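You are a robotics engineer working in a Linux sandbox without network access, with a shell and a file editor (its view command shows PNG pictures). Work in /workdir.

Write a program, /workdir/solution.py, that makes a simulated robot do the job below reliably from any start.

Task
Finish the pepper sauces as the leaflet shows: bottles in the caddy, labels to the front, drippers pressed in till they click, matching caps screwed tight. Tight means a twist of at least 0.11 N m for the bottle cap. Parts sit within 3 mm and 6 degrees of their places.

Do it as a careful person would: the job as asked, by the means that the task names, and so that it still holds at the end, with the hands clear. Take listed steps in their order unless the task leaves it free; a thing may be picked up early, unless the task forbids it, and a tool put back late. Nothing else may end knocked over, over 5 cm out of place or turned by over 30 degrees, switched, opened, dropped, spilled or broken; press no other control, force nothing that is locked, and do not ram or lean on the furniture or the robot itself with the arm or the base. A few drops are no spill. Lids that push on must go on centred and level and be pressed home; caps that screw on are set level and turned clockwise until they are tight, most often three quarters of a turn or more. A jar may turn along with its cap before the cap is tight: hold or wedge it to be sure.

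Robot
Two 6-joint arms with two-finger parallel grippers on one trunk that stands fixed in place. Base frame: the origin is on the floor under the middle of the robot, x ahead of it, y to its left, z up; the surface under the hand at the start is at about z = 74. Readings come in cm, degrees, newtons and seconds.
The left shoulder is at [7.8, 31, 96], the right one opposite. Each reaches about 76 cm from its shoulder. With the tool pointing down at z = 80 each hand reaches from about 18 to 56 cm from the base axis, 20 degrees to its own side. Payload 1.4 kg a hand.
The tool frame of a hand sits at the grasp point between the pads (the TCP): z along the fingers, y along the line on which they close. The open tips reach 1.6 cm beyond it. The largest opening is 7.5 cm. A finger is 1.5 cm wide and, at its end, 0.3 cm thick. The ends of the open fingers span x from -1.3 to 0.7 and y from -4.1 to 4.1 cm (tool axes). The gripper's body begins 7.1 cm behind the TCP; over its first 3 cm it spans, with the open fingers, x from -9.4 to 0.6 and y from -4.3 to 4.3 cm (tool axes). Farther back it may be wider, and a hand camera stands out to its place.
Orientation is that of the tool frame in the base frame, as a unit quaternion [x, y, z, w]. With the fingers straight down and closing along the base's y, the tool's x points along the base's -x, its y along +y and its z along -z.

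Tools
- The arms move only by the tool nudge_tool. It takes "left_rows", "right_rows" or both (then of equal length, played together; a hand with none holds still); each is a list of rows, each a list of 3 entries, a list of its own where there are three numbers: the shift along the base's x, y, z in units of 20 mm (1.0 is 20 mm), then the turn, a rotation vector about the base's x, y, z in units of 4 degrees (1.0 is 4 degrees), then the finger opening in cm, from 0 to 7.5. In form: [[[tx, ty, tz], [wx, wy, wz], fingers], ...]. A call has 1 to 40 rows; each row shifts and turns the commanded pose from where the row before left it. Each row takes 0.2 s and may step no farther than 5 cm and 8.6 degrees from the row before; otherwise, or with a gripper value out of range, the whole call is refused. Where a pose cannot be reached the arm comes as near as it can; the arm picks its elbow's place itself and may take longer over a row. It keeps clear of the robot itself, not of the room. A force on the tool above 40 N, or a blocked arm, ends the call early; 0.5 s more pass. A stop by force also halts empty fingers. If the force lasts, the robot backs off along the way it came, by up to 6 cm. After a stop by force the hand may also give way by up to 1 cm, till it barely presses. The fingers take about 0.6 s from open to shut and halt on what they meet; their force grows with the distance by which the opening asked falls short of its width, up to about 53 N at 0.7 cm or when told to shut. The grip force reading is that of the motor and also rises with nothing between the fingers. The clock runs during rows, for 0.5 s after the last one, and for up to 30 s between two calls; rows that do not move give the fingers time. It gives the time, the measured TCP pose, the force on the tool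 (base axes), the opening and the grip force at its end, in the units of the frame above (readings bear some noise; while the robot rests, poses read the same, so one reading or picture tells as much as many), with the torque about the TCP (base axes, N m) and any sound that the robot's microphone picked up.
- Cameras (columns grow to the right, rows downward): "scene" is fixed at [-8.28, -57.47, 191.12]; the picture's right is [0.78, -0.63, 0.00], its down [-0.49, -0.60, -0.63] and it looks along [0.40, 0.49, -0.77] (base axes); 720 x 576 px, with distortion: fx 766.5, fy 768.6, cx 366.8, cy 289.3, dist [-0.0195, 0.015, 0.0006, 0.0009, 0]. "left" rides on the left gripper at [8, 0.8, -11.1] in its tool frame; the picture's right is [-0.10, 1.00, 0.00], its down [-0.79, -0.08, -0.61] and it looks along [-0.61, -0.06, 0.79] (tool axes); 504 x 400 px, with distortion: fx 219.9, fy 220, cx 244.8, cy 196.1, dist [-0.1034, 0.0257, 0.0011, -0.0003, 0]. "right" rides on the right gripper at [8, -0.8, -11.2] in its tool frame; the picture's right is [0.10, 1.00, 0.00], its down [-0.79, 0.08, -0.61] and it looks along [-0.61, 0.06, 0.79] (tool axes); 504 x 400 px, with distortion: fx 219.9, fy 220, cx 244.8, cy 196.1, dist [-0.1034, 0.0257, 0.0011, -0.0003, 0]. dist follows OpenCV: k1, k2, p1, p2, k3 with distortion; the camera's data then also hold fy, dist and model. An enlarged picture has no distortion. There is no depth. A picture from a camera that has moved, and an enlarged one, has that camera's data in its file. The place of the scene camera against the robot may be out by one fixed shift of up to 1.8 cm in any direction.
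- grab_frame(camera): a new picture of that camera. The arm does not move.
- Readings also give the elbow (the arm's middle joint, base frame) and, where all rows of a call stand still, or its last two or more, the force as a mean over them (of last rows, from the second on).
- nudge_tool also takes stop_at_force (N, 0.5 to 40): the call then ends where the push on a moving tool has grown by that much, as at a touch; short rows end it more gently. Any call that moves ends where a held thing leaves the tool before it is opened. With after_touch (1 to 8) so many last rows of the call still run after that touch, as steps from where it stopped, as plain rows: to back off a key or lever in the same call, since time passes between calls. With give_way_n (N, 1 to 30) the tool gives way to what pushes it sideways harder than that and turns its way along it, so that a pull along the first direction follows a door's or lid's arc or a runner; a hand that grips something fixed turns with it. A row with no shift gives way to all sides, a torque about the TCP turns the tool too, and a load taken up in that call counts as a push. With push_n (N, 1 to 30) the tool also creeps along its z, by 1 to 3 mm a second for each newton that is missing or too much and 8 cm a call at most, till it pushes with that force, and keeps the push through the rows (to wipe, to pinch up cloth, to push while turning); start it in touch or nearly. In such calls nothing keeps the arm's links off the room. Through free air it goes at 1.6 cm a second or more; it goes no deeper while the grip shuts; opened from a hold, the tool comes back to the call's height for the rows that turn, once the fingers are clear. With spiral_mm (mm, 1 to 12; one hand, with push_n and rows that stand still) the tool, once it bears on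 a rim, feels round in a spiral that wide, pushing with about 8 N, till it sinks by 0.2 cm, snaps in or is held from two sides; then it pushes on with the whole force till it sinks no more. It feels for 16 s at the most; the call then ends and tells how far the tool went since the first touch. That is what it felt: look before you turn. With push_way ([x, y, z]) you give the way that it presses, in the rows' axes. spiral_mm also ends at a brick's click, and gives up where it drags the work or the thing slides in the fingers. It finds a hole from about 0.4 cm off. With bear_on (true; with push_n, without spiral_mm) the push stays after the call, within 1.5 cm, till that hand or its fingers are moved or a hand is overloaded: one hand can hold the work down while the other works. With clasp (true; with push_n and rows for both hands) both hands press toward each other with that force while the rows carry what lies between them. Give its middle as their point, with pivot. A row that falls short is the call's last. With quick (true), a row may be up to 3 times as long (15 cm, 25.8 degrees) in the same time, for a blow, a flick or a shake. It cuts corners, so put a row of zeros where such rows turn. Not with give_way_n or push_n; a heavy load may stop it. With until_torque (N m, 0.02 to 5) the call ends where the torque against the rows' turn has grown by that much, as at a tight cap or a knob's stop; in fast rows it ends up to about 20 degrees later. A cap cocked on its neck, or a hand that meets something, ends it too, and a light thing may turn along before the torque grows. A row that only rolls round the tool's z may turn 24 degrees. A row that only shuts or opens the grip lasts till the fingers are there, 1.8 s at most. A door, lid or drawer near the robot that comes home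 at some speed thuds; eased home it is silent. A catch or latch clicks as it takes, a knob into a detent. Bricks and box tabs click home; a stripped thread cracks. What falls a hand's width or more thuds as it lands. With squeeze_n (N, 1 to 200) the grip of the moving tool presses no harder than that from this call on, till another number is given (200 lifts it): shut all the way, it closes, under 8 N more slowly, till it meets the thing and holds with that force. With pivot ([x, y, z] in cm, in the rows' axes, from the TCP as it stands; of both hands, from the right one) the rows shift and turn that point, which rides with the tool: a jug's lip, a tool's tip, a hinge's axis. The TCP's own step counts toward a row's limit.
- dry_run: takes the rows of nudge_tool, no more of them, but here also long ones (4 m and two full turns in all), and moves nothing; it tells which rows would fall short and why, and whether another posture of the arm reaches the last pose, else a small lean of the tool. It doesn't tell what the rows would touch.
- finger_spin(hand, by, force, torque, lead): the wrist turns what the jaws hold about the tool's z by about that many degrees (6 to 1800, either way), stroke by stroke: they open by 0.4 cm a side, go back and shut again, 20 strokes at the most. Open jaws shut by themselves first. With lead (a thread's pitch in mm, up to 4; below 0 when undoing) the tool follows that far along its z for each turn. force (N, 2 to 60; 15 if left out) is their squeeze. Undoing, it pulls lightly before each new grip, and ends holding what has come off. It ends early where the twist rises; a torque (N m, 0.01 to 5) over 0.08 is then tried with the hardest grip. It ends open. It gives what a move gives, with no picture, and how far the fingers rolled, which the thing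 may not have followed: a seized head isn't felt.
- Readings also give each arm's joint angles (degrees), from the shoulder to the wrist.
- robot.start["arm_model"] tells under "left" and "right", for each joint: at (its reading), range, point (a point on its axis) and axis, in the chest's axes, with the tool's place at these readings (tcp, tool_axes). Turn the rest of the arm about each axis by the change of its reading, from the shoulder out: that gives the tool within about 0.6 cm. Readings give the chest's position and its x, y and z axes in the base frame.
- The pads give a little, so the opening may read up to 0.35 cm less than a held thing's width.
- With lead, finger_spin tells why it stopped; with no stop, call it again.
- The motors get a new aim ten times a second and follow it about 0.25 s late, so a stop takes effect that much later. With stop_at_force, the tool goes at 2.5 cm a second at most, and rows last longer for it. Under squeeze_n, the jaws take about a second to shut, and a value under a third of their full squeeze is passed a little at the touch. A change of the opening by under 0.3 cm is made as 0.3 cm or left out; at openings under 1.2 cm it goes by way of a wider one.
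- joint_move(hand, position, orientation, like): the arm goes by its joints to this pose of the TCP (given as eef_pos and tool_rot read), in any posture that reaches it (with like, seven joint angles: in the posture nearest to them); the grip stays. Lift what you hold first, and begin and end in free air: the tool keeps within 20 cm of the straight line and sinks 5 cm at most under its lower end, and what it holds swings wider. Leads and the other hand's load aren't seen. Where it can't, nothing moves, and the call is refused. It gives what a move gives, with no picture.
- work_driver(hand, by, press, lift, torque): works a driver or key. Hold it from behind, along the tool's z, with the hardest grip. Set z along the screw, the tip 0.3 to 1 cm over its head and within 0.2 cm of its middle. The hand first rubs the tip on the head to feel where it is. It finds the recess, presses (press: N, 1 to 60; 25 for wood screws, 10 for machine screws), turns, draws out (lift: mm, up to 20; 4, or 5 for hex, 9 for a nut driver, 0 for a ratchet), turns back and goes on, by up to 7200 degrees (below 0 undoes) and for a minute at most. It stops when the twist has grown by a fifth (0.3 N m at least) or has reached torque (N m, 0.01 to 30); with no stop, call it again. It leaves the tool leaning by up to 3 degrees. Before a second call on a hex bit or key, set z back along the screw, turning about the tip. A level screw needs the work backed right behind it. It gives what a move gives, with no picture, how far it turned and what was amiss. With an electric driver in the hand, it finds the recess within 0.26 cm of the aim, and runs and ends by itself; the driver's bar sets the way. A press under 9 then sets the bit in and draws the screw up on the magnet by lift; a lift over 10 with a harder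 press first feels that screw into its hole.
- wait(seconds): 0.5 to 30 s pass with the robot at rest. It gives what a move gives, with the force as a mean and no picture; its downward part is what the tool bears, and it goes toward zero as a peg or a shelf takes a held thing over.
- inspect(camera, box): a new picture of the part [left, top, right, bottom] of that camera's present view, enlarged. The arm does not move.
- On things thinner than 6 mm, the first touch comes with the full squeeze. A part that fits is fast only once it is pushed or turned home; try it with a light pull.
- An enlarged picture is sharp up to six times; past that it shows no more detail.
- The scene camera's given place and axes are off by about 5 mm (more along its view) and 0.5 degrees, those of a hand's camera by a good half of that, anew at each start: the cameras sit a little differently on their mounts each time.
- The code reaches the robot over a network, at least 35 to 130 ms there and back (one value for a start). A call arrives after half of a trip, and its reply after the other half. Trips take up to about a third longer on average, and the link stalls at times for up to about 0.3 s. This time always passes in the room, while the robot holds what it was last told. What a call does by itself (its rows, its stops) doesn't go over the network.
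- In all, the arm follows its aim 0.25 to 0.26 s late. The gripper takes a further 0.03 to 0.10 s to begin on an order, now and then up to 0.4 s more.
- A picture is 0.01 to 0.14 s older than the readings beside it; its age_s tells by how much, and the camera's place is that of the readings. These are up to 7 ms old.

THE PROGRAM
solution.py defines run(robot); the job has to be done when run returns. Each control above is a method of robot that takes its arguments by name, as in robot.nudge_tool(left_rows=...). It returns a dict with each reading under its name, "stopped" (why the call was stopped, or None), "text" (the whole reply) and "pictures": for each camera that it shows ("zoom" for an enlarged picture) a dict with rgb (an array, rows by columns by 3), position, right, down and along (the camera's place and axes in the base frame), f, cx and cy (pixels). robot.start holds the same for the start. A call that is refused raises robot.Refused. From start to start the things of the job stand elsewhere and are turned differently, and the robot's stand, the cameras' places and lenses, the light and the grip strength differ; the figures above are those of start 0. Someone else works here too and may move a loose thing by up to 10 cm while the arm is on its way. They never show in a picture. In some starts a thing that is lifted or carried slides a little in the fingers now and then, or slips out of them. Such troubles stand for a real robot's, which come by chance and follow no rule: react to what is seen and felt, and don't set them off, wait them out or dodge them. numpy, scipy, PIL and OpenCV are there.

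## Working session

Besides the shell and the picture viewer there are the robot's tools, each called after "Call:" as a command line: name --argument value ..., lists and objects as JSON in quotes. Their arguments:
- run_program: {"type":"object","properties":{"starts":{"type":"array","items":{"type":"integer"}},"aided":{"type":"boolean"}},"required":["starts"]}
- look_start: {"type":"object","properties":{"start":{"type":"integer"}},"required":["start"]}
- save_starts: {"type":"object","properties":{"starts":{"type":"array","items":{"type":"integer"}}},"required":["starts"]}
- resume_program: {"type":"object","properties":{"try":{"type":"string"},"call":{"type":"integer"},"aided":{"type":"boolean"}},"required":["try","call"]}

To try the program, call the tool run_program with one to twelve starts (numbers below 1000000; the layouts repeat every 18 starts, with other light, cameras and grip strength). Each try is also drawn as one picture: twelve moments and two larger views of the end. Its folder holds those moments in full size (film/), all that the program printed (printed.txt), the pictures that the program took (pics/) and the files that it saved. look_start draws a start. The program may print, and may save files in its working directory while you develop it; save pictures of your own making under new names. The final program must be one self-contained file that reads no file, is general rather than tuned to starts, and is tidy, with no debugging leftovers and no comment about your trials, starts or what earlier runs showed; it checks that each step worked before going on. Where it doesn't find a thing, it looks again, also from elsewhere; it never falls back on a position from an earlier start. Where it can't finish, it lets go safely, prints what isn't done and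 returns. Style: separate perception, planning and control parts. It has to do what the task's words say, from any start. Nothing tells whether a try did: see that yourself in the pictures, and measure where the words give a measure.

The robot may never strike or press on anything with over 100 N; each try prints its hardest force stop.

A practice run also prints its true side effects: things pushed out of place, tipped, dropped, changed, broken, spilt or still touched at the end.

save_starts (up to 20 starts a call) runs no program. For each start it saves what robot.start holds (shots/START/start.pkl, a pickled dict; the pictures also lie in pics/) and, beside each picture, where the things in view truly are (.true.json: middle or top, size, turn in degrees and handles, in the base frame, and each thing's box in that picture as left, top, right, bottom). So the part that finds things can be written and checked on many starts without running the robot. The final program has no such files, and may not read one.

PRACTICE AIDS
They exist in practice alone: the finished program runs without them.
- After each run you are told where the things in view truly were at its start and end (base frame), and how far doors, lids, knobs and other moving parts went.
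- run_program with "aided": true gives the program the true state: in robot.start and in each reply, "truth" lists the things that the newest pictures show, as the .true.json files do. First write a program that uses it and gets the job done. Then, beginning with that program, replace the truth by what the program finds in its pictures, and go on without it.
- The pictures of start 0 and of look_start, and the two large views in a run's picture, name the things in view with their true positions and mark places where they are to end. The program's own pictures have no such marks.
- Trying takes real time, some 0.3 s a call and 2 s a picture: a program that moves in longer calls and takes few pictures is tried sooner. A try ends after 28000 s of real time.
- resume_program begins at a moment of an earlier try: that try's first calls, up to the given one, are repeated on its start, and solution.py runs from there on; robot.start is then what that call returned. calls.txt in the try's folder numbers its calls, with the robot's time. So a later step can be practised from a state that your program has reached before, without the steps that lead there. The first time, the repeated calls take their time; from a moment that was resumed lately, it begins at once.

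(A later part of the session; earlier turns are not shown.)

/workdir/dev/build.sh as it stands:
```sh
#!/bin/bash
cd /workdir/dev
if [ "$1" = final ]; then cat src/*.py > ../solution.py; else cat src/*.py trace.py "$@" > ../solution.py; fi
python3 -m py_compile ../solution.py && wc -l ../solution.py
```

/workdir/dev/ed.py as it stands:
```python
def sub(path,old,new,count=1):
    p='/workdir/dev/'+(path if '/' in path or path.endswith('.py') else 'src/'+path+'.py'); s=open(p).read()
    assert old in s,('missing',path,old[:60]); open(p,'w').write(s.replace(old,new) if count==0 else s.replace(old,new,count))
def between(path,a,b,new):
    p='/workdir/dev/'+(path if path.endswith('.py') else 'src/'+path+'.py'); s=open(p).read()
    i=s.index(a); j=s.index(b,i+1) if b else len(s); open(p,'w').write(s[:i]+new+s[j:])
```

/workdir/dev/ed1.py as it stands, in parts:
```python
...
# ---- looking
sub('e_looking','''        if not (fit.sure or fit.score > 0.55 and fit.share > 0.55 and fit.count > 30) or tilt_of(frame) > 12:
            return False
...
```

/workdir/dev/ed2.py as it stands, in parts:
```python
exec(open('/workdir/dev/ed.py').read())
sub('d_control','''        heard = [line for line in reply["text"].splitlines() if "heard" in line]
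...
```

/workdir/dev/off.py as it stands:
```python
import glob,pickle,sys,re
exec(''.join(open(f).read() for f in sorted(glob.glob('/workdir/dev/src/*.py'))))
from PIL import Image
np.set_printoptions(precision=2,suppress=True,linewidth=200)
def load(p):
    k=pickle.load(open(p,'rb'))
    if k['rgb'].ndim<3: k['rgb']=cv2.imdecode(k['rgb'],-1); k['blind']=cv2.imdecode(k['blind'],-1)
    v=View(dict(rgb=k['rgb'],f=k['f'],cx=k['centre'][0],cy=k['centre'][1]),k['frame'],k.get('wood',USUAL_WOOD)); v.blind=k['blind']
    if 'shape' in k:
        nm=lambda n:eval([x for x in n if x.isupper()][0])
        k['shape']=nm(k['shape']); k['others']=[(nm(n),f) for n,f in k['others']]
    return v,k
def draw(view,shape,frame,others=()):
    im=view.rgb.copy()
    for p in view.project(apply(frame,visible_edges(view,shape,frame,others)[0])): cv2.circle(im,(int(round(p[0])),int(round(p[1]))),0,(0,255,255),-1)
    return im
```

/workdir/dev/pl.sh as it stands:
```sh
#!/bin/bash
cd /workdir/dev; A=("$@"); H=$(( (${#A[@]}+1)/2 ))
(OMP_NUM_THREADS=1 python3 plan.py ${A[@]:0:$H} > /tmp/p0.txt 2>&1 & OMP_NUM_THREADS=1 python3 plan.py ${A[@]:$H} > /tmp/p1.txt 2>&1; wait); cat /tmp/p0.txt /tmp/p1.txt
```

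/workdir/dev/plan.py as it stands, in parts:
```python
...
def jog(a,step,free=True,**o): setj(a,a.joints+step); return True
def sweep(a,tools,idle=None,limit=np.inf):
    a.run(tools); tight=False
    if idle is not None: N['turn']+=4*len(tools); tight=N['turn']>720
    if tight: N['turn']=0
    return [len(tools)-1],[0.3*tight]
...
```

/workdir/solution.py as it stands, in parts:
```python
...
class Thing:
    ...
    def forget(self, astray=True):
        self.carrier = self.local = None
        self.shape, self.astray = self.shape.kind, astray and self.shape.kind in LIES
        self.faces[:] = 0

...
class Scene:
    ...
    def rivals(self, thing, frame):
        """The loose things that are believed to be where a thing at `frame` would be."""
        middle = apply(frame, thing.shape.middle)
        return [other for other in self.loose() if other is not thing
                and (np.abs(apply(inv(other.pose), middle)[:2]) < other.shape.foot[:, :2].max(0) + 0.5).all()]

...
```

```bash
cd /workdir/dev; sed -i 's/def sweep(a,tools,idle=None,limit=np.inf)/def sweep(a,tools,idle=None,limit=np.inf,below=0)/' plan.py; ./pl.sh 0 5 | cut -c1-200 | tail; ./build.sh
```

```text
0 OK 35s s44.1|Lc t20 w-30 r55|SLIDE>43,1,-83 s3.8|Lrb t25 w50 r33|Lyb t25 w-5 r50|Lgb t25 w9 r56|Rd t18|Rd t0|Rd t12|Rgc t20 w-85 r46|l132t0|Ryc t20 w-26 r50|l132t10|Rrc t40 w-12 r63|DOWN|Rrc t10 w-1
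5 OK 35s s35.0|Rc t20 w-52 r51|SLIDE>41,-3,-67 s0.3|Lyb t15 w21 r46|Lrb t15 w-79 r46|DOWN|Lrb t25 w-86 r37|Lgb t25 w-54 r52|Rd t0*3|Rgc t10 w-98 r38|l132t0|Rrc t10 w-76 r50|r132t0|Ryc t30 w-8 r57|r132
2518 ../solution.py
```

Call:
run_program --starts '[190,185,181,167,176,169,149,131]' --aided true

```text
start 190: the program crashed; ended at 43 s after 42 calls; force stops 0; side effects: none; picture: runs/050_start190/film.png
truly, at the start (base frame, cm): sauce caddy middle [38.6, 0.4, 76.0], turned -122.0 degrees; pepper sauce bottle middle [48.6, 16.8, 79.9], turned -62.0 degrees; pepper sauce bottle middle [41.7, 32.3, 79.9], turned -3.0 degrees; pepper sauce bottle middle [38.0, 19.3, 79.9], turned -22.0 degrees; dripper middle [33.6, -19.1, 76.0], turned -119.0 degrees; bottle cap middle [46.5, -32.9, 75.7], turned 74.0 degrees; dripper middle [31.2, -23.5, 76.0], turned -119.0 degrees; bottle cap middle [45.5, -21.2, 75.7], turned -55.0 degrees; dripper middle [28.7, -27.9, 76.0], turned -119.0 degrees; bottle cap middle [57.0, -24.6, 75.7], turned -92.0 degrees; dripper rest middle [31.2, -23.5, 74.8], turned -119.0 degrees; measuring cup middle [30.0, -61.0, 93.6], turned -90.0 degrees; rice jar middle [41.5, -63.0, 99.2], turned -80.0 degrees; leaflet middle [67.4, 28.7, 87.3], turned -83.0 degrees; leaflet middle [71.6, -22.0, 87.3], turned 90.0 degrees
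truly, at the end (base frame, cm): sauce caddy middle [38.6, 0.4, 76.0], turned -122.0 degrees; pepper sauce bottle middle [48.6, 16.8, 79.9], turned -62.0 degrees; pepper sauce bottle middle [41.7, 32.3, 79.9], turned -3.0 degrees; pepper sauce bottle middle [38.0, 19.3, 79.9], turned -22.0 degrees; dripper middle [33.6, -19.1, 76.0], turned -119.0 degrees; bottle cap middle [46.5, -32.9, 75.7], turned 74.0 degrees; dripper middle [31.2, -23.5, 76.0], turned -119.0 degrees; bottle cap middle [45.5, -21.2, 75.7], turned -55.0 degrees; dripper middle [28.7, -27.9, 76.0], turned -119.0 degrees; bottle cap middle [57.0, -24.6, 75.7], turned -92.0 degrees; leaflet middle [67.4, 28.7, 87.3], turned -83.0 degrees; dripper rest middle [31.2, -23.5, 74.8], turned -119.0 degrees; measuring cup middle [30.0, -61.0, 93.6], turned -90.0 degrees; rice jar middle [41.5, -63.0, 99.2], turned -80.0 degrees; lid middle [41.5, -63.0, 107.7], turned -80.0 degrees
wall 65 cpu 10 fits 21
Traceback (most recent call last):
  File "solution.py", line 2488, in run
    try: _run(robot)
         ~~~~^^^^^^^
  File "solution.py", line 2362, in run
    undone = Job(robot).do()
  File "solution.py", line 2352, in do
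    undone = self.assemble()
  File "solution.py", line 2339, in assemble
    if self.attempt(self.survey):
       ~~~~~~~~~~~~^^^^^^^^^^^^^
  File "solution.py", line 2321, in attempt
    step()
    ~~~~^^
  File "solution.py", line 2427, in g
    r=f(self,*a,**k); s=show(self,r,*a,**k)
  File "solution.py", line 2427, in g
    r=f(self,*a,**k); s=show(self,r,*a,**k)
  File "solution.py", line 1895, in survey
    arm = self.visit(thing)
  File "solution.py", line 2427, in g
    r=f(self,*a,**k); s=show(self,r,*a,**k)
  File "solution.py", line 1869, in visit
    self.look(arm, thing.base, 3)
    ~~~~~~~~~^^^^^^^^^^^^^^^^^^^^
  File "solution.py", line 1845, in look
    if not self.measure(arm, thing, [reach for reach in (0.6, 3, 11) if reach >= radius]):
           ~~~~~~~~~~~~^^^^^^^^^^^^^^^^^^^^^^^^^^^^^^^^^^^^^^^^^^^^^^^^^^^^^^^^^^^^^^^^^^
  File "solution.py", line 1789, in measure
    for mistaken in scene.rivals(thing, fit.frame) * anew:
                    ~~~~~~~~~~~~~~~~~~~~~~~~~~~~~~~^~~~~~
TypeError: can't multiply sequence by non-int of type 'numpy.bool'

start 185: the program crashed; ended at 40 s after 33 calls; force stops 0; side effects: none; picture: runs/050_start185/film.png
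truly, at the start (base frame, cm): sauce caddy middle [54.4, -4.7, 76.0], turned -117.0 degrees; pepper sauce bottle middle [56.8, 16.8, 79.9], turned -69.0 degrees; pepper sauce bottle middle [52.1, 27.3, 79.9], turned 18.0 degrees; pepper sauce bottle middle [48.9, 12.3, 79.9], turned 169.0 degrees; dripper middle [34.8, -14.9, 76.0], turned -94.0 degrees; bottle cap middle [44.4, -30.1, 75.7], turned -98.0 degrees; dripper middle [34.5, -19.9, 76.0], turned -94.0 degrees; bottle cap middle [62.0, -22.2, 75.7], turned -60.0 degrees; dripper middle [34.2, -24.9, 76.0], turned -94.0 degrees; bottle cap middle [56.2, -27.0, 75.7], turned 62.0 degrees; measuring cup middle [40.0, -66.0, 93.6], turned -90.0 degrees; rice jar middle [51.5, -68.0, 99.2], turned -80.0 degrees; lid middle [51.5, -68.0, 107.7], turned -80.0 degrees; dripper rest middle [34.5, -19.9, 74.8], turned -94.0 degrees
truly, at the end (base frame, cm): sauce caddy middle [54.4, -4.7, 76.0], turned -117.0 degrees; pepper sauce bottle middle [56.8, 16.8, 79.9], turned -69.0 degrees; pepper sauce bottle middle [52.1, 27.3, 79.9], turned 18.0 degrees; pepper sauce bottle middle [48.9, 12.3, 79.9], turned 169.0 degrees; dripper middle [34.8, -14.9, 76.0], turned -94.0 degrees; bottle cap middle [44.4, -30.1, 75.7], turned -98.0 degrees; dripper middle [34.5, -19.9, 76.0], turned -94.0 degrees; bottle cap middle [62.0, -22.2, 75.7], turned -60.0 degrees; dripper middle [34.2, -24.9, 76.0], turned -94.0 degrees; bottle cap middle [56.2, -27.0, 75.7], turned 62.0 degrees; leaflet middle [78.0, 18.4, 87.3], turned -86.0 degrees; dripper rest middle [34.5, -19.9, 74.8], turned -94.0 degrees; measuring cup middle [40.0, -66.0, 93.6], turned -90.0 degrees; rice jar middle [51.5, -68.0, 99.2], turned -80.0 degrees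; lid middle [51.5, -68.0, 107.7], turned -80.0 degrees
wall 56 cpu 8 fits 17
Traceback (most recent call last):
  File "solution.py", line 2488, in run
    try: _run(robot)
         ~~~~^^^^^^^
  File "solution.py", line 2362, in run
    undone = Job(robot).do()
  File "solution.py", line 2352, in do
    undone = self.assemble()
  File "solution.py", line 2339, in assemble
    if self.attempt(self.survey):
       ~~~~~~~~~~~~^^^^^^^^^^^^^
  File "solution.py", line 2321, in attempt
    step()
    ~~~~^^
  File "solution.py", line 2427, in g
    r=f(self,*a,**k); s=show(self,r,*a,**k)
  File "solution.py", line 2427, in g
    r=f(self,*a,**k); s=show(self,r,*a,**k)
  File "solution.py", line 1895, in survey
    arm = self.visit(thing)
  File "solution.py", line 2427, in g
    r=f(self,*a,**k); s=show(self,r,*a,**k)
  File "solution.py", line 1869, in visit
    self.look(arm, thing.base, 3)
    ~~~~~~~~~^^^^^^^^^^^^^^^^^^^^
  File "solution.py", line 1845, in look
    if not self.measure(arm, thing, [reach for reach in (0.6, 3, 11) if reach >= radius]):
           ~~~~~~~~~~~~^^^^^^^^^^^^^^^^^^^^^^^^^^^^^^^^^^^^^^^^^^^^^^^^^^^^^^^^^^^^^^^^^^
  File "solution.py", line 1789, in measure
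    for mistaken in scene.rivals(thing, fit.frame) * anew:
                    ~~~~~~~~~~~~~~~~~~~~~~~~~~~~~~~^~~~~~
TypeError: can't multiply sequence by non-int of type 'numpy.bool'

start 181: the program crashed; ended at 24 s after 30 calls; force stops 0; side effects: none; picture: runs/050_start181/film.png
truly, at the start (base frame, cm): sauce caddy middle [54.8, -4.7, 76.0], turned -77.0 degrees; pepper sauce bottle middle [58.6, 14.8, 79.9], turned -61.0 degrees; pepper sauce bottle middle [48.7, 25.9, 79.9], turned 36.0 degrees; pepper sauce bottle middle [50.2, 11.6, 79.9], turned 0.0 degrees; dripper middle [36.8, -25.4, 76.0], turned -98.0 degrees; bottle cap middle [63.5, -27.9, 75.7], turned -71.0 degrees; dripper middle [36.1, -30.4, 76.0], turned -98.0 degrees; bottle cap middle [67.4, -19.6, 75.7], turned -108.0 degrees; dripper middle [35.4, -35.3, 76.0], turned -98.0 degrees; bottle cap middle [55.0, -30.6, 75.7], turned 28.0 degrees; dripper rest middle [36.1, -30.4, 74.8], turned -98.0 degrees; measuring cup middle [40.0, -66.0, 93.6], turned -90.0 degrees
truly, at the end (base frame, cm): sauce caddy middle [54.8, -4.7, 76.0], turned -77.0 degrees; pepper sauce bottle middle [58.6, 14.8, 79.9], turned -61.0 degrees; pepper sauce bottle middle [48.7, 25.9, 79.9], turned 36.0 degrees; pepper sauce bottle middle [50.2, 11.6, 79.9], turned 0.0 degrees; dripper middle [36.8, -25.4, 76.0], turned -98.0 degrees; bottle cap middle [63.5, -27.9, 75.7], turned -71.0 degrees; dripper middle [36.1, -30.4, 76.0], turned -98.0 degrees; bottle cap middle [67.4, -19.6, 75.7], turned -108.0 degrees; dripper middle [35.4, -35.3, 76.0], turned -98.0 degrees; bottle cap middle [55.0, -30.6, 75.7], turned 28.0 degrees; leaflet middle [77.6, 23.3, 87.3], turned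 -78.0 degrees; dripper rest middle [36.1, -30.4, 74.8], turned -98.0 degrees; measuring cup middle [40.0, -66.0, 93.6], turned -90.0 degrees
wall 48 cpu 11 fits 19
Traceback (most recent call last):
  File "solution.py", line 2488, in run
    try: _run(robot)
         ~~~~^^^^^^^
  File "solution.py", line 2362, in run
    undone = Job(robot).do()
  File "solution.py", line 2352, in do
    undone = self.assemble()
  File "solution.py", line 2339, in assemble
    if self.attempt(self.survey):
       ~~~~~~~~~~~~^^^^^^^^^^^^^
  File "solution.py", line 2321, in attempt
    step()
    ~~~~^^
  File "solution.py", line 2427, in g
    r=f(self,*a,**k); s=show(self,r,*a,**k)
  File "solution.py", line 2427, in g
    r=f(self,*a,**k); s=show(self,r,*a,**k)
  File "solution.py", line 1895, in survey
    arm = self.visit(thing)
  File "solution.py", line 2427, in g
    r=f(self,*a,**k); s=show(self,r,*a,**k)
  File "solution.py", line 1869, in visit
    self.look(arm, thing.base, 3)
    ~~~~~~~~~^^^^^^^^^^^^^^^^^^^^
  File "solution.py", line 1845, in look
    if not self.measure(arm, thing, [reach for reach in (0.6, 3, 11) if reach >= radius]):
           ~~~~~~~~~~~~^^^^^^^^^^^^^^^^^^^^^^^^^^^^^^^^^^^^^^^^^^^^^^^^^^^^^^^^^^^^^^^^^^
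  File "solution.py", line 1789, in measure
    for mistaken in scene.rivals(thing, fit.frame) * anew:
                    ~~~~~~~~~~~~~~~~~~~~~~~~~~~~~~~^~~~~~
TypeError: can't multiply sequence by non-int of type 'numpy.bool'

start 167: the program crashed; ended at 38 s after 33 calls; force stops 0; side effects: none; picture: runs/050_start167/film.png
truly, at the start (base frame, cm): sauce caddy middle [54.4, -4.7, 76.0], turned -117.0 degrees; pepper sauce bottle middle [56.8, 16.8, 79.9], turned -69.0 degrees; pepper sauce bottle middle [52.1, 27.3, 79.9], turned 18.0 degrees; pepper sauce bottle middle [48.9, 12.3, 79.9], turned 169.0 degrees; dripper middle [34.8, -14.9, 76.0], turned -94.0 degrees; bottle cap middle [44.4, -30.1, 75.7], turned -98.0 degrees; dripper middle [34.5, -19.9, 76.0], turned -94.0 degrees; bottle cap middle [62.0, -22.2, 75.7], turned -60.0 degrees; dripper middle [34.2, -24.9, 76.0], turned -94.0 degrees; bottle cap middle [56.2, -27.0, 75.7], turned 62.0 degrees; dripper rest middle [34.5, -19.9, 74.8], turned -94.0 degrees
truly, at the end (base frame, cm): sauce caddy middle [54.4, -4.7, 76.0], turned -117.0 degrees; pepper sauce bottle middle [56.8, 16.8, 79.9], turned -69.0 degrees; pepper sauce bottle middle [52.1, 27.3, 79.9], turned 18.0 degrees; pepper sauce bottle middle [48.9, 12.3, 79.9], turned 169.0 degrees; dripper middle [34.8, -14.9, 76.0], turned -94.0 degrees; bottle cap middle [44.4, -30.1, 75.7], turned -98.0 degrees; dripper middle [34.5, -19.9, 76.0], turned -94.0 degrees; bottle cap middle [62.0, -22.2, 75.7], turned -60.0 degrees; dripper middle [34.2, -24.9, 76.0], turned -94.0 degrees; bottle cap middle [56.2, -27.0, 75.7], turned 62.0 degrees; leaflet middle [78.0, 18.4, 87.3], turned -86.0 degrees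; dripper rest middle [34.5, -19.9, 74.8], turned -94.0 degrees; measuring cup middle [40.0, -66.0, 93.6], turned -90.0 degrees; rice jar middle [51.5, -68.0, 99.2], turned -80.0 degrees; lid middle [51.5, -68.0, 107.7], turned -80.0 degrees
wall 53 cpu 9 fits 17
Traceback (most recent call last):
  File "solution.py", line 2488, in run
    try: _run(robot)
         ~~~~^^^^^^^
  File "solution.py", line 2362, in run
    undone = Job(robot).do()
  File "solution.py", line 2352, in do
    undone = self.assemble()
  File "solution.py", line 2339, in assemble
    if self.attempt(self.survey):
       ~~~~~~~~~~~~^^^^^^^^^^^^^
  File "solution.py", line 2321, in attempt
    step()
    ~~~~^^
  File "solution.py", line 2427, in g
    r=f(self,*a,**k); s=show(self,r,*a,**k)
  File "solution.py", line 2427, in g
    r=f(self,*a,**k); s=show(self,r,*a,**k)
  File "solution.py", line 1895, in survey
    arm = self.visit(thing)
  File "solution.py", line 2427, in g
    r=f(self,*a,**k); s=show(self,r,*a,**k)
  File "solution.py", line 1869, in visit
    self.look(arm, thing.base, 3)
    ~~~~~~~~~^^^^^^^^^^^^^^^^^^^^
  File "solution.py", line 1845, in look
    if not self.measure(arm, thing, [reach for reach in (0.6, 3, 11) if reach >= radius]):
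           ~~~~~~~~~~~~^^^^^^^^^^^^^^^^^^^^^^^^^^^^^^^^^^^^^^^^^^^^^^^^^^^^^^^^^^^^^^^^^^
  File "solution.py", line 1789, in measure
    for mistaken in scene.rivals(thing, fit.frame) * anew:
                    ~~~~~~~~~~~~~~~~~~~~~~~~~~~~~~~^~~~~~
TypeError: can't multiply sequence by non-int of type 'numpy.bool'

start 176: the program crashed; ended at 21 s after 26 calls; force stops 0; side effects: none; picture: runs/050_start176/film.png
truly, at the start (base frame, cm): sauce caddy middle [47.1, 9.3, 76.0], turned -56.0 degrees; pepper sauce bottle middle [59.4, 31.4, 79.9], turned -96.0 degrees; pepper sauce bottle middle [40.6, 37.1, 79.9], turned -21.0 degrees; pepper sauce bottle middle [39.4, 29.3, 79.9], turned -78.0 degrees; dripper middle [48.1, -12.5, 76.0], turned -96.0 degrees; bottle cap middle [58.9, -25.7, 75.7], turned -108.0 degrees; dripper middle [47.6, -17.5, 76.0], turned -96.0 degrees; bottle cap middle [54.3, -9.4, 75.7], turned -92.0 degrees; dripper middle [47.1, -22.4, 76.0], turned -96.0 degrees; bottle cap middle [66.2, -9.0, 75.7], turned 75.0 degrees; measuring cup middle [40.0, -51.0, 93.6], turned -90.0 degrees; rice jar middle [51.5, -53.0, 99.2], turned -80.0 degrees; rice cooker heat dial middle [62.3, -60.0, 96.2], turned to 210.0 degrees (shut 210.0, open 0.0); dripper rest middle [47.6, -17.5, 74.8], turned -96.0 degrees
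truly, at the end (base frame, cm): sauce caddy middle [47.1, 9.3, 76.0], turned -56.0 degrees; pepper sauce bottle middle [59.4, 31.4, 79.9], turned -96.0 degrees; pepper sauce bottle middle [40.6, 37.1, 79.9], turned -21.0 degrees; pepper sauce bottle middle [39.4, 29.3, 79.9], turned -78.0 degrees; dripper middle [48.1, -12.5, 76.0], turned -96.0 degrees; bottle cap middle [58.9, -25.7, 75.7], turned -108.0 degrees; dripper middle [47.6, -17.5, 76.0], turned -96.0 degrees; bottle cap middle [54.3, -9.4, 75.7], turned -92.0 degrees; dripper middle [47.1, -22.4, 76.0], turned -96.0 degrees; bottle cap middle [66.2, -9.0, 75.7], turned 75.0 degrees; measuring cup middle [40.0, -51.0, 93.6], turned -90.0 degrees; leaflet middle [77.6, 35.2, 87.3], turned -95.0 degrees; rice jar middle [51.5, -53.0, 99.2], turned -80.0 degrees; lid middle [51.5, -53.0, 107.7], turned -80.0 degrees; dripper rest middle [47.6, -17.5, 74.8], turned -96.0 degrees
truly, parts that move: rice cooker heat dial turns from 210 (shut) to 0 (open) degrees: 210 at the start, 210 to 210 on the way, 210 at the end
wall 43 cpu 9 fits 17
Traceback (most recent call last):
  File "solution.py", line 2488, in run
    try: _run(robot)
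         ~~~~^^^^^^^
  File "solution.py", line 2362, in run
    undone = Job(robot).do()
  File "solution.py", line 2352, in do
    undone = self.assemble()
  File "solution.py", line 2339, in assemble
    if self.attempt(self.survey):
       ~~~~~~~~~~~~^^^^^^^^^^^^^
  File "solution.py", line 2321, in attempt
    step()
    ~~~~^^
  File "solution.py", line 2427, in g
    r=f(self,*a,**k); s=show(self,r,*a,**k)
  File "solution.py", line 2427, in g
    r=f(self,*a,**k); s=show(self,r,*a,**k)
  File "solution.py", line 1895, in survey
    arm = self.visit(thing)
  File "solution.py", line 2427, in g
    r=f(self,*a,**k); s=show(self,r,*a,**k)
  File "solution.py", line 1869, in visit
    self.look(arm, thing.base, 3)
    ~~~~~~~~~^^^^^^^^^^^^^^^^^^^^
  File "solution.py", line 1845, in look
    if not self.measure(arm, thing, [reach for reach in (0.6, 3, 11) if reach >= radius]):
           ~~~~~~~~~~~~^^^^^^^^^^^^^^^^^^^^^^^^^^^^^^^^^^^^^^^^^^^^^^^^^^^^^^^^^^^^^^^^^^
  File "solution.py", line 1789, in measure
    for mistaken in scene.rivals(thing, fit.frame) * anew:
                    ~~~~~~~~~~~~~~~~~~~~~~~~~~~~~~~^~~~~~
TypeError: can't multiply sequence by non-int of type 'numpy.bool'

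start 169: the program crashed; ended at 38 s after 33 calls; force stops 0; side effects: none; picture: runs/050_start169/film.png
truly, at the start (base frame, cm): sauce caddy middle [48.8, -4.9, 76.0], turned 22.0 degrees; pepper sauce bottle middle [55.1, 19.3, 79.9], turned 91.0 degrees; pepper sauce bottle middle [56.7, 27.0, 79.9], turned 74.0 degrees; pepper sauce bottle middle [39.6, 17.3, 79.9], turned -137.0 degrees; dripper middle [39.6, -17.8, 76.0], turned -87.0 degrees; bottle cap middle [55.2, -35.9, 75.7], turned -104.0 degrees; dripper middle [39.9, -22.8, 76.0], turned -87.0 degrees; bottle cap middle [59.1, -19.8, 75.7], turned -162.0 degrees; dripper middle [40.2, -27.8, 76.0], turned -87.0 degrees; bottle cap middle [61.0, -26.2, 75.7], turned -112.0 degrees; dripper rest middle [39.9, -22.8, 74.8], turned -87.0 degrees; measuring cup middle [35.0, -61.0, 93.6], turned -90.0 degrees
truly, at the end (base frame, cm): sauce caddy middle [48.8, -4.9, 76.0], turned 22.0 degrees; pepper sauce bottle middle [55.1, 19.3, 79.9], turned 91.0 degrees; pepper sauce bottle middle [56.7, 27.0, 79.9], turned 74.0 degrees; pepper sauce bottle middle [39.6, 17.3, 79.9], turned -137.0 degrees; dripper middle [39.6, -17.8, 76.0], turned -87.0 degrees; bottle cap middle [55.2, -35.9, 75.7], turned -104.0 degrees; dripper middle [39.9, -22.8, 76.0], turned -87.0 degrees; bottle cap middle [59.1, -19.8, 75.7], turned -162.0 degrees; dripper middle [40.2, -27.8, 76.0], turned -87.0 degrees; bottle cap middle [61.0, -26.2, 75.7], turned -112.0 degrees; leaflet middle [75.4, 28.4, 87.3], turned -81.0 degrees; measuring cup middle [35.0, -61.0, 93.6], turned -90.0 degrees; dripper rest middle [39.9, -22.8, 74.8], turned -87.0 degrees; rice jar middle [46.5, -63.0, 99.2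], turned -80.0 degrees; lid middle [46.5, -63.0, 107.7], turned -80.0 degrees
wall 54 cpu 8 fits 17
Traceback (most recent call last):
  File "solution.py", line 2488, in run
    try: _run(robot)
         ~~~~^^^^^^^
  File "solution.py", line 2362, in run
    undone = Job(robot).do()
  File "solution.py", line 2352, in do
    undone = self.assemble()
  File "solution.py", line 2339, in assemble
    if self.attempt(self.survey):
       ~~~~~~~~~~~~^^^^^^^^^^^^^
  File "solution.py", line 2321, in attempt
    step()
    ~~~~^^
  File "solution.py", line 2427, in g
    r=f(self,*a,**k); s=show(self,r,*a,**k)
  File "solution.py", line 2427, in g
    r=f(self,*a,**k); s=show(self,r,*a,**k)
  File "solution.py", line 1895, in survey
    arm = self.visit(thing)
  File "solution.py", line 2427, in g
    r=f(self,*a,**k); s=show(self,r,*a,**k)
  File "solution.py", line 1869, in visit
    self.look(arm, thing.base, 3)
    ~~~~~~~~~^^^^^^^^^^^^^^^^^^^^
  File "solution.py", line 1845, in look
    if not self.measure(arm, thing, [reach for reach in (0.6, 3, 11) if reach >= radius]):
           ~~~~~~~~~~~~^^^^^^^^^^^^^^^^^^^^^^^^^^^^^^^^^^^^^^^^^^^^^^^^^^^^^^^^^^^^^^^^^^
  File "solution.py", line 1789, in measure
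    for mistaken in scene.rivals(thing, fit.frame) * anew:
                    ~~~~~~~~~~~~~~~~~~~~~~~~~~~~~~~^~~~~~
TypeError: can't multiply sequence by non-int of type 'numpy.bool'

start 149: the program crashed; ended at 42 s after 34 calls; force stops 0; side effects: none; picture: runs/050_start149/film.png
truly, at the start (base frame, cm): sauce caddy middle [54.4, -4.7, 76.0], turned -117.0 degrees; pepper sauce bottle middle [56.8, 16.8, 79.9], turned -69.0 degrees; pepper sauce bottle middle [52.1, 27.3, 79.9], turned 18.0 degrees; pepper sauce bottle middle [48.9, 12.3, 79.9], turned 169.0 degrees; dripper middle [34.8, -14.9, 76.0], turned -94.0 degrees; bottle cap middle [44.4, -30.1, 75.7], turned -98.0 degrees; dripper middle [34.5, -19.9, 76.0], turned -94.0 degrees; bottle cap middle [62.0, -22.2, 75.7], turned -60.0 degrees; dripper middle [34.2, -24.9, 76.0], turned -94.0 degrees; bottle cap middle [56.2, -27.0, 75.7], turned 62.0 degrees; dripper rest middle [34.5, -19.9, 74.8], turned -94.0 degrees; measuring cup middle [40.0, -66.0, 93.6], turned -90.0 degrees
truly, at the end (base frame, cm): sauce caddy middle [54.4, -4.7, 76.0], turned -117.0 degrees; pepper sauce bottle middle [56.8, 16.8, 79.9], turned -69.0 degrees; pepper sauce bottle middle [52.1, 27.3, 79.9], turned 18.0 degrees; pepper sauce bottle middle [48.9, 12.3, 79.9], turned 169.0 degrees; dripper middle [34.8, -14.9, 76.0], turned -94.0 degrees; bottle cap middle [44.4, -30.1, 75.7], turned -98.0 degrees; dripper middle [34.5, -19.9, 76.0], turned -94.0 degrees; bottle cap middle [62.0, -22.2, 75.7], turned -60.0 degrees; dripper middle [34.2, -24.9, 76.0], turned -94.0 degrees; bottle cap middle [56.2, -27.0, 75.7], turned 62.0 degrees; leaflet middle [78.0, 18.4, 87.3],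 turned -86.0 degrees; dripper rest middle [34.5, -19.9, 74.8], turned -94.0 degrees; measuring cup middle [40.0, -66.0, 93.6], turned -90.0 degrees
wall 59 cpu 9 fits 17
Traceback (most recent call last):
  File "solution.py", line 2488, in run
    try: _run(robot)
         ~~~~^^^^^^^
  File "solution.py", line 2362, in run
    undone = Job(robot).do()
  File "solution.py", line 2352, in do
    undone = self.assemble()
  File "solution.py", line 2339, in assemble
    if self.attempt(self.survey):
       ~~~~~~~~~~~~^^^^^^^^^^^^^
  File "solution.py", line 2321, in attempt
    step()
    ~~~~^^
  File "solution.py", line 2427, in g
    r=f(self,*a,**k); s=show(self,r,*a,**k)
  File "solution.py", line 2427, in g
    r=f(self,*a,**k); s=show(self,r,*a,**k)
  File "solution.py", line 1895, in survey
    arm = self.visit(thing)
  File "solution.py", line 2427, in g
    r=f(self,*a,**k); s=show(self,r,*a,**k)
  File "solution.py", line 1869, in visit
    self.look(arm, thing.base, 3)
    ~~~~~~~~~^^^^^^^^^^^^^^^^^^^^
  File "solution.py", line 1845, in look
    if not self.measure(arm, thing, [reach for reach in (0.6, 3, 11) if reach >= radius]):
           ~~~~~~~~~~~~^^^^^^^^^^^^^^^^^^^^^^^^^^^^^^^^^^^^^^^^^^^^^^^^^^^^^^^^^^^^^^^^^^
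  File "solution.py", line 1789, in measure
    for mistaken in scene.rivals(thing, fit.frame) * anew:
                    ~~~~~~~~~~~~~~~~~~~~~~~~~~~~~~~^~~~~~
TypeError: can't multiply sequence by non-int of type 'numpy.bool'

start 131: the program crashed; ended at 37 s after 32 calls; force stops 0; side effects: none; picture: runs/050_start131/film.png
truly, at the start (base frame, cm): sauce caddy middle [54.4, -4.7, 76.0], turned -117.0 degrees; pepper sauce bottle middle [56.8, 16.8, 79.9], turned -69.0 degrees; pepper sauce bottle middle [52.1, 27.3, 79.9], turned 18.0 degrees; pepper sauce bottle middle [48.9, 12.3, 79.9], turned 169.0 degrees; dripper middle [34.8, -14.9, 76.0], turned -94.0 degrees; bottle cap middle [44.4, -30.1, 75.7], turned -98.0 degrees; dripper middle [34.5, -19.9, 76.0], turned -94.0 degrees; bottle cap middle [62.0, -22.2, 75.7], turned -60.0 degrees; dripper middle [34.2, -24.9, 76.0], turned -94.0 degrees; bottle cap middle [56.2, -27.0, 75.7], turned 62.0 degrees; dripper rest middle [34.5, -19.9, 74.8], turned -94.0 degrees
truly, at the end (base frame, cm): sauce caddy middle [54.4, -4.7, 76.0], turned -117.0 degrees; pepper sauce bottle middle [56.8, 16.8, 79.9], turned -69.0 degrees; pepper sauce bottle middle [52.1, 27.3, 79.9], turned 18.0 degrees; pepper sauce bottle middle [48.9, 12.3, 79.9], turned 169.0 degrees; dripper middle [34.8, -14.9, 76.0], turned -94.0 degrees; bottle cap middle [44.4, -30.1, 75.7], turned -98.0 degrees; dripper middle [34.5, -19.9, 76.0], turned -94.0 degrees; bottle cap middle [62.0, -22.2, 75.7], turned -60.0 degrees; dripper middle [34.2, -24.9, 76.0], turned -94.0 degrees; bottle cap middle [56.2, -27.0, 75.7], turned 62.0 degrees; leaflet middle [78.0, 18.4, 87.3], turned -86.0 degrees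; dripper rest middle [34.5, -19.9, 74.8], turned -94.0 degrees; measuring cup middle [40.0, -66.0, 93.6], turned -90.0 degrees
wall 55 cpu 9 fits 17
Traceback (most recent call last):
  File "solution.py", line 2488, in run
    try: _run(robot)
         ~~~~^^^^^^^
  File "solution.py", line 2362, in run
    undone = Job(robot).do()
  File "solution.py", line 2352, in do
    undone = self.assemble()
  File "solution.py", line 2339, in assemble
    if self.attempt(self.survey):
       ~~~~~~~~~~~~^^^^^^^^^^^^^
  File "solution.py", line 2321, in attempt
    step()
    ~~~~^^
  File "solution.py", line 2427, in g
    r=f(self,*a,**k); s=show(self,r,*a,**k)
  File "solution.py", line 2427, in g
    r=f(self,*a,**k); s=show(self,r,*a,**k)
  File "solution.py", line 1895, in survey
    arm = self.visit(thing)
  File "solution.py", line 2427, in g
    r=f(self,*a,**k); s=show(self,r,*a,**k)
  File "solution.py", line 1869, in visit
    self.look(arm, thing.base, 3)
    ~~~~~~~~~^^^^^^^^^^^^^^^^^^^^
  File "solution.py", line 1845, in look
    if not self.measure(arm, thing, [reach for reach in (0.6, 3, 11) if reach >= radius]):
           ~~~~~~~~~~~~^^^^^^^^^^^^^^^^^^^^^^^^^^^^^^^^^^^^^^^^^^^^^^^^^^^^^^^^^^^^^^^^^^
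  File "solution.py", line 1789, in measure
    for mistaken in scene.rivals(thing, fit.frame) * anew:
                    ~~~~~~~~~~~~~~~~~~~~~~~~~~~~~~~^~~~~~
TypeError: can't multiply sequence by non-int of type 'numpy.bool'
```

```bash
cd /workdir/dev; cat > /tmp/e.py <<'EOF'
exec(open('/workdir/dev/ed.py').read())
sub('e_looking','''        for mistaken in scene.rivals(thing, fit.frame) * anew:
            mistaken.forget(mistaken.astray)
''','''        if anew:
            for mistaken in scene.rivals(thing, fit.frame):
                mistaken.forget(mistaken.astray)
''')
EOF
python3 /tmp/e.py; ./build.sh; python3 -m pyflakes ../solution.py 2>/dev/null | head -5
```

```text
2519 ../solution.py
```

Call:
run_program --starts '[190,185,181,167,176,169]' --aided true

```text
start 190: the program ran to its end; ended at 1625 s after 861 calls; force stops 0; side effects: none; picture: runs/051_start190/film.png
truly, at the start (base frame, cm): sauce caddy middle [38.6, 0.4, 76.0], turned -122.0 degrees; pepper sauce bottle middle [48.6, 16.8, 79.9], turned -62.0 degrees; pepper sauce bottle middle [41.7, 32.3, 79.9], turned -3.0 degrees; pepper sauce bottle middle [38.0, 19.3, 79.9], turned -22.0 degrees; dripper middle [33.6, -19.1, 76.0], turned -119.0 degrees; bottle cap middle [46.5, -32.9, 75.7], turned 74.0 degrees; dripper middle [31.2, -23.5, 76.0], turned -119.0 degrees; bottle cap middle [45.5, -21.2, 75.7], turned -55.0 degrees; dripper middle [28.7, -27.9, 76.0], turned -119.0 degrees; bottle cap middle [57.0, -24.6, 75.7], turned -92.0 degrees; dripper rest middle [31.2, -23.5, 74.8], turned -119.0 degrees; measuring cup middle [30.0, -61.0, 93.6], turned -90.0 degrees; rice jar middle [41.5, -63.0, 99.2], turned -80.0 degrees; leaflet middle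 [67.4, 28.7, 87.3], turned -83.0 degrees; leaflet middle [71.6, -22.0, 87.3], turned 90.0 degrees
truly, at the end (base frame, cm): sauce caddy middle [38.6, 0.4, 76.0], turned -122.0 degrees; pepper sauce bottle middle [42.6, 6.7, 80.9], turned -126.0 degrees; pepper sauce bottle middle [38.6, 0.4, 80.9], turned -125.0 degrees; pepper sauce bottle middle [34.6, -6.0, 80.9], turned -125.0 degrees; dripper middle [38.6, 0.4, 87.3], turned -124.0 degrees; bottle cap middle [42.6, 6.7, 87.3], turned 123.0 degrees; dripper middle [42.6, 6.7, 87.3], turned -141.0 degrees; bottle cap middle [38.6, 0.4, 87.3], turned 6.0 degrees; dripper middle [34.6, -6.0, 87.3], turned -141.0 degrees; bottle cap middle [34.6, -6.0, 87.3], turned -54.0 degrees; dripper rest middle [31.3, -23.3, 74.8], turned -120.0 degrees; measuring cup middle [30.0, -61.0, 93.6], turned -90.0 degrees; rice jar middle [41.5, -63.0, 99.2], turned -80.0 degrees; leaflet middle [67.4, 28.7, 87.3], turned -83.0 degrees
The pepper sauces are finished.
wall 2240 cpu 132 fits 210

start 185: the program ran to its end; ended at 2019 s after 1035 calls; force stops 0; side effects: none; picture: runs/051_start185/film.png
truly, at the start (base frame, cm): sauce caddy middle [54.4, -4.7, 76.0], turned -117.0 degrees; pepper sauce bottle middle [56.8, 16.8, 79.9], turned -69.0 degrees; pepper sauce bottle middle [52.1, 27.3, 79.9], turned 18.0 degrees; pepper sauce bottle middle [48.9, 12.3, 79.9], turned 169.0 degrees; dripper middle [34.8, -14.9, 76.0], turned -94.0 degrees; bottle cap middle [44.4, -30.1, 75.7], turned -98.0 degrees; dripper middle [34.5, -19.9, 76.0], turned -94.0 degrees; bottle cap middle [62.0, -22.2, 75.7], turned -60.0 degrees; dripper middle [34.2, -24.9, 76.0], turned -94.0 degrees;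 bottle cap middle [56.2, -27.0, 75.7], turned 62.0 degrees; measuring cup middle [40.0, -66.0, 93.6], turned -90.0 degrees; rice jar middle [51.5, -68.0, 99.2], turned -80.0 degrees; lid middle [51.5, -68.0, 107.7], turned -80.0 degrees; dripper rest middle [34.5, -19.9, 74.8], turned -94.0 degrees
truly, at the end (base frame, cm): sauce caddy middle [53.8, -6.7, 76.0], turned -105.0 degrees; pepper sauce bottle middle [55.7, 0.5, 80.9], turned -106.0 degrees; pepper sauce bottle middle [53.8, -6.7, 80.9], turned -108.0 degrees; pepper sauce bottle middle [51.8, -14.0, 80.9], turned -106.0 degrees; dripper middle [55.7, 0.5, 87.3], turned -81.0 degrees; bottle cap middle [55.7, 0.5, 87.3], turned -78.0 degrees; dripper middle [53.8, -6.7, 87.3], turned -77.0 degrees; bottle cap middle [53.8, -6.7, 87.3], turned -41.0 degrees; dripper middle [51.8, -14.0, 87.3], turned -87.0 degrees; bottle cap middle [51.8, -14.0, 87.3], turned 67.0 degrees; dripper rest middle [34.8, -19.9, 74.8], turned -94.0 degrees; measuring cup middle [40.0, -66.0, 93.6], turned -90.0 degrees
Starting over: the yellow cap has been moved
The pepper sauces are finished.
wall 2601 cpu 152 fits 226

start 181: the program ran to its end; ended at 859 s after 457 calls; force stops 0; side effects: none; picture: runs/051_start181/film.png
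truly, at the start (base frame, cm): sauce caddy middle [54.8, -4.7, 76.0], turned -77.0 degrees; pepper sauce bottle middle [58.6, 14.8, 79.9], turned -61.0 degrees; pepper sauce bottle middle [48.7, 25.9, 79.9], turned 36.0 degrees; pepper sauce bottle middle [50.2, 11.6, 79.9], turned 0.0 degrees; dripper middle [36.8, -25.4, 76.0], turned -98.0 degrees; bottle cap middle [63.5, -27.9, 75.7], turned -71.0 degrees; dripper middle [36.1, -30.4, 76.0], turned -98.0 degrees; bottle cap middle [67.4, -19.6, 75.7], turned -108.0 degrees; dripper middle [35.4, -35.3, 76.0], turned -98.0 degrees; bottle cap middle [55.0, -30.6, 75.7], turned 28.0 degrees; dripper rest middle [36.1, -30.4, 74.8], turned -98.0 degrees; measuring cup middle [40.0, -66.0, 93.6], turned -90.0 degrees
truly, at the end (base frame, cm): sauce caddy middle [55.7, -4.6, 76.0], turned -74.0 degrees; pepper sauce bottle middle [40.5, 17.0, 79.9], turned -88.0 degrees; pepper sauce bottle middle [55.6, -4.7, 80.9], turned -74.0 degrees; pepper sauce bottle middle [57.7, -11.8, 80.9], turned -74.0 degrees; dripper middle [36.8, -25.4, 76.0], turned -98.0 degrees; bottle cap middle [63.5, -27.9, 75.7], turned -71.0 degrees; dripper middle [36.1, -30.4, 76.0], turned -98.0 degrees; bottle cap middle [67.4, -19.6, 75.7], turned -108.0 degrees; dripper middle [35.4, -35.3, 76.0], turned -98.0 degrees; bottle cap middle [55.0, -30.6, 75.7], turned 28.0 degrees; dripper rest middle [36.1, -30.4, 74.8], turned -98.0 degrees; measuring cup middle [40.0, -66.0, 93.6], turned -90.0 degrees
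Starting over: the caddy is not where it was
Not done: set the green bottle in the caddy; press a dripper into the green bottle; press a dripper into the y
wall 1384 cpu 259 fits 191

start 167: the program ran to its end; ended at 1851 s after 964 calls; force stops 0; side effects: none; picture: runs/051_start167/film.png
truly, at the start (base frame, cm): sauce caddy middle [54.4, -4.7, 76.0], turned -117.0 degrees; pepper sauce bottle middle [56.8, 16.8, 79.9], turned -69.0 degrees; pepper sauce bottle middle [52.1, 27.3, 79.9], turned 18.0 degrees; pepper sauce bottle middle [48.9, 12.3, 79.9], turned 169.0 degrees; dripper middle [34.8, -14.9, 76.0], turned -94.0 degrees; bottle cap middle [44.4, -30.1, 75.7], turned -98.0 degrees; dripper middle [34.5, -19.9, 76.0], turned -94.0 degrees; bottle cap middle [62.0, -22.2, 75.7], turned -60.0 degrees; dripper middle [34.2, -24.9, 76.0], turned -94.0 degrees; bottle cap middle [56.2, -27.0, 75.7], turned 62.0 degrees; dripper rest middle [34.5, -19.9, 74.8], turned -94.0 degrees
truly, at the end (base frame, cm): sauce caddy middle [61.3, -8.1, 76.0], turned -117.0 degrees; pepper sauce bottle middle [64.7, -1.3, 80.9], turned -118.0 degrees; pepper sauce bottle middle [61.3, -8.1, 80.9], turned -120.0 degrees; pepper sauce bottle middle [57.8, -14.8, 80.9], turned -117.0 degrees; dripper middle [64.7, -1.3, 87.3], turned -85.0 degrees; bottle cap middle [64.7, -1.3, 87.3], turned -96.0 degrees; bottle cap middle [61.3, -8.1, 87.3], turned -86.0 degrees; bottle cap middle [57.8, -14.8, 87.3], turned 19.0 degrees; dripper rest middle [34.3, -20.1, 74.8], turned -93.0 degrees; measuring cup middle [40.0, -66.0, 93.6], turned -90.0 degrees
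Starting over: the caddy has been moved
The pepper sauces are finished.
wall 2391 cpu 164 fits 221

start 176: the program ran to its end; ended at 1700 s after 912 calls; force stops 0; side effects: none; picture: runs/051_start176/film.png
truly, at the start (base frame, cm): sauce caddy middle [47.1, 9.3, 76.0], turned -56.0 degrees; pepper sauce bottle middle [59.4, 31.4, 79.9], turned -96.0 degrees; pepper sauce bottle middle [40.6, 37.1, 79.9], turned -21.0 degrees; pepper sauce bottle middle [39.4, 29.3, 79.9], turned -78.0 degrees; dripper middle [48.1, -12.5, 76.0], turned -96.0 degrees; bottle cap middle [58.9, -25.7, 75.7], turned -108.0 degrees; dripper middle [47.6, -17.5, 76.0], turned -96.0 degrees; bottle cap middle [54.3, -9.4, 75.7], turned -92.0 degrees; dripper middle [47.1, -22.4, 76.0], turned -96.0 degrees; bottle cap middle [66.2, -9.0, 75.7], turned 75.0 degrees; measuring cup middle [40.0, -51.0, 93.6], turned -90.0 degrees; rice jar middle [51.5, -53.0, 99.2], turned -80.0 degrees; rice cooker heat dial middle [62.3, -60.0, 96.2], turned to 210.0 degrees (shut 210.0, open 0.0); dripper rest middle [47.6, -17.5, 74.8], turned -96.0 degrees
truly, at the end (base frame, cm): sauce caddy middle [48.7, 8.8, 76.0], turned -50.0 degrees; pepper sauce bottle middle [43.8, 14.6, 80.9], turned -50.0 degrees; pepper sauce bottle middle [48.7, 8.8, 80.9], turned -53.0 degrees; pepper sauce bottle middle [53.5, 3.0, 80.9], turned -53.0 degrees; dripper middle [53.5, 3.0, 87.3], turned 98.0 degrees; bottle cap middle [43.8, 14.6, 87.3], turned -62.0 degrees; dripper middle [48.7, 8.8, 87.3], turned -112.0 degrees; bottle cap middle [48.7, 8.8, 87.3], turned -31.0 degrees; dripper middle [43.8, 14.6, 87.3], turned 37.0 degrees; bottle cap middle [53.5, 3.0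, 87.3], turned 82.0 degrees; measuring cup middle [40.0, -51.0, 93.6], turned -90.0 degrees; rice jar middle [51.5, -53.0, 99.2], turned -80.0 degrees; lid middle [51.5, -53.0, 107.7], turned -80.0 degrees; dripper rest middle [47.6, -17.4, 74.8], turned -95.0 degrees
truly, parts that move: rice cooker heat dial turns from 210 (shut) to 0 (open) degrees: 210 at the start, 210 to 210 on the way, 210 at the end
Starting over: the green cap has been moved
The pepper sauces are finished.
wall 2271 cpu 150 fits 220

start 169: the program ran to its end; ended at 1800 s after 963 calls; force stops 0; side effects: none; picture: runs/051_start169/film.png
truly, at the start (base frame, cm): sauce caddy middle [48.8, -4.9, 76.0], turned 22.0 degrees; pepper sauce bottle middle [55.1, 19.3, 79.9], turned 91.0 degrees; pepper sauce bottle middle [56.7, 27.0, 79.9], turned 74.0 degrees; pepper sauce bottle middle [39.6, 17.3, 79.9], turned -137.0 degrees; dripper middle [39.6, -17.8, 76.0], turned -87.0 degrees; bottle cap middle [55.2, -35.9, 75.7], turned -104.0 degrees; dripper middle [39.9, -22.8, 76.0], turned -87.0 degrees; bottle cap middle [59.1, -19.8, 75.7], turned -162.0 degrees; dripper middle [40.2, -27.8, 76.0], turned -87.0 degrees; bottle cap middle [61.0, -26.2, 75.7], turned -112.0 degrees; dripper rest middle [39.9, -22.8, 74.8], turned -87.0 degrees; measuring cup middle [35.0, -61.0, 93.6], turned -90.0 degrees
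truly, at the end (base frame, cm): sauce caddy middle [51.5, -4.0, 76.0], turned 41.0 degrees; pepper sauce bottle middle [45.7, -8.9, 80.9], turned 41.0 degrees; pepper sauce bottle middle [51.4, -4.0, 80.9], turned 40.0 degrees; pepper sauce bottle middle [57.0, 1.1, 80.9], turned 41.0 degrees; dripper middle [51.4, -4.0, 87.3], turned -67.0 degrees; bottle cap middle [45.7, -8.9, 87.3], turned -89.0 degrees; dripper middle [57.0, 1.1, 87.3], turned -48.0 degrees; bottle cap middle [51.4, -4.0, 87.3], turned -132.0 degrees; dripper middle [45.7, -8.9, 87.3], turned -169.0 degrees; bottle cap middle [57.0, 1.1, 87.3], turned -64.0 degrees; measuring cup middle [35.0, -61.0, 93.6], turned -90.0 degrees; dripper rest middle [40.0, -22.7, 74.8], turned -87.0 degrees; rice jar middle [46.5, -63.0, 99.2], turned -80.0 degrees; lid middle [46.5, -63.0, 107.7], turned -80.0 degrees
truly, parts that move: rice cooker heat dial turns from 210 (shut) to 0 (open) degrees: 210 at the start, 210 to 210 on the way, 210 at the end
Starting over: the left arm was stopped: stopped in row 4 (left hand): the held thing left the tool; the comma
The pepper sauces are finished.
wall 2431 cpu 153 fits 231
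```

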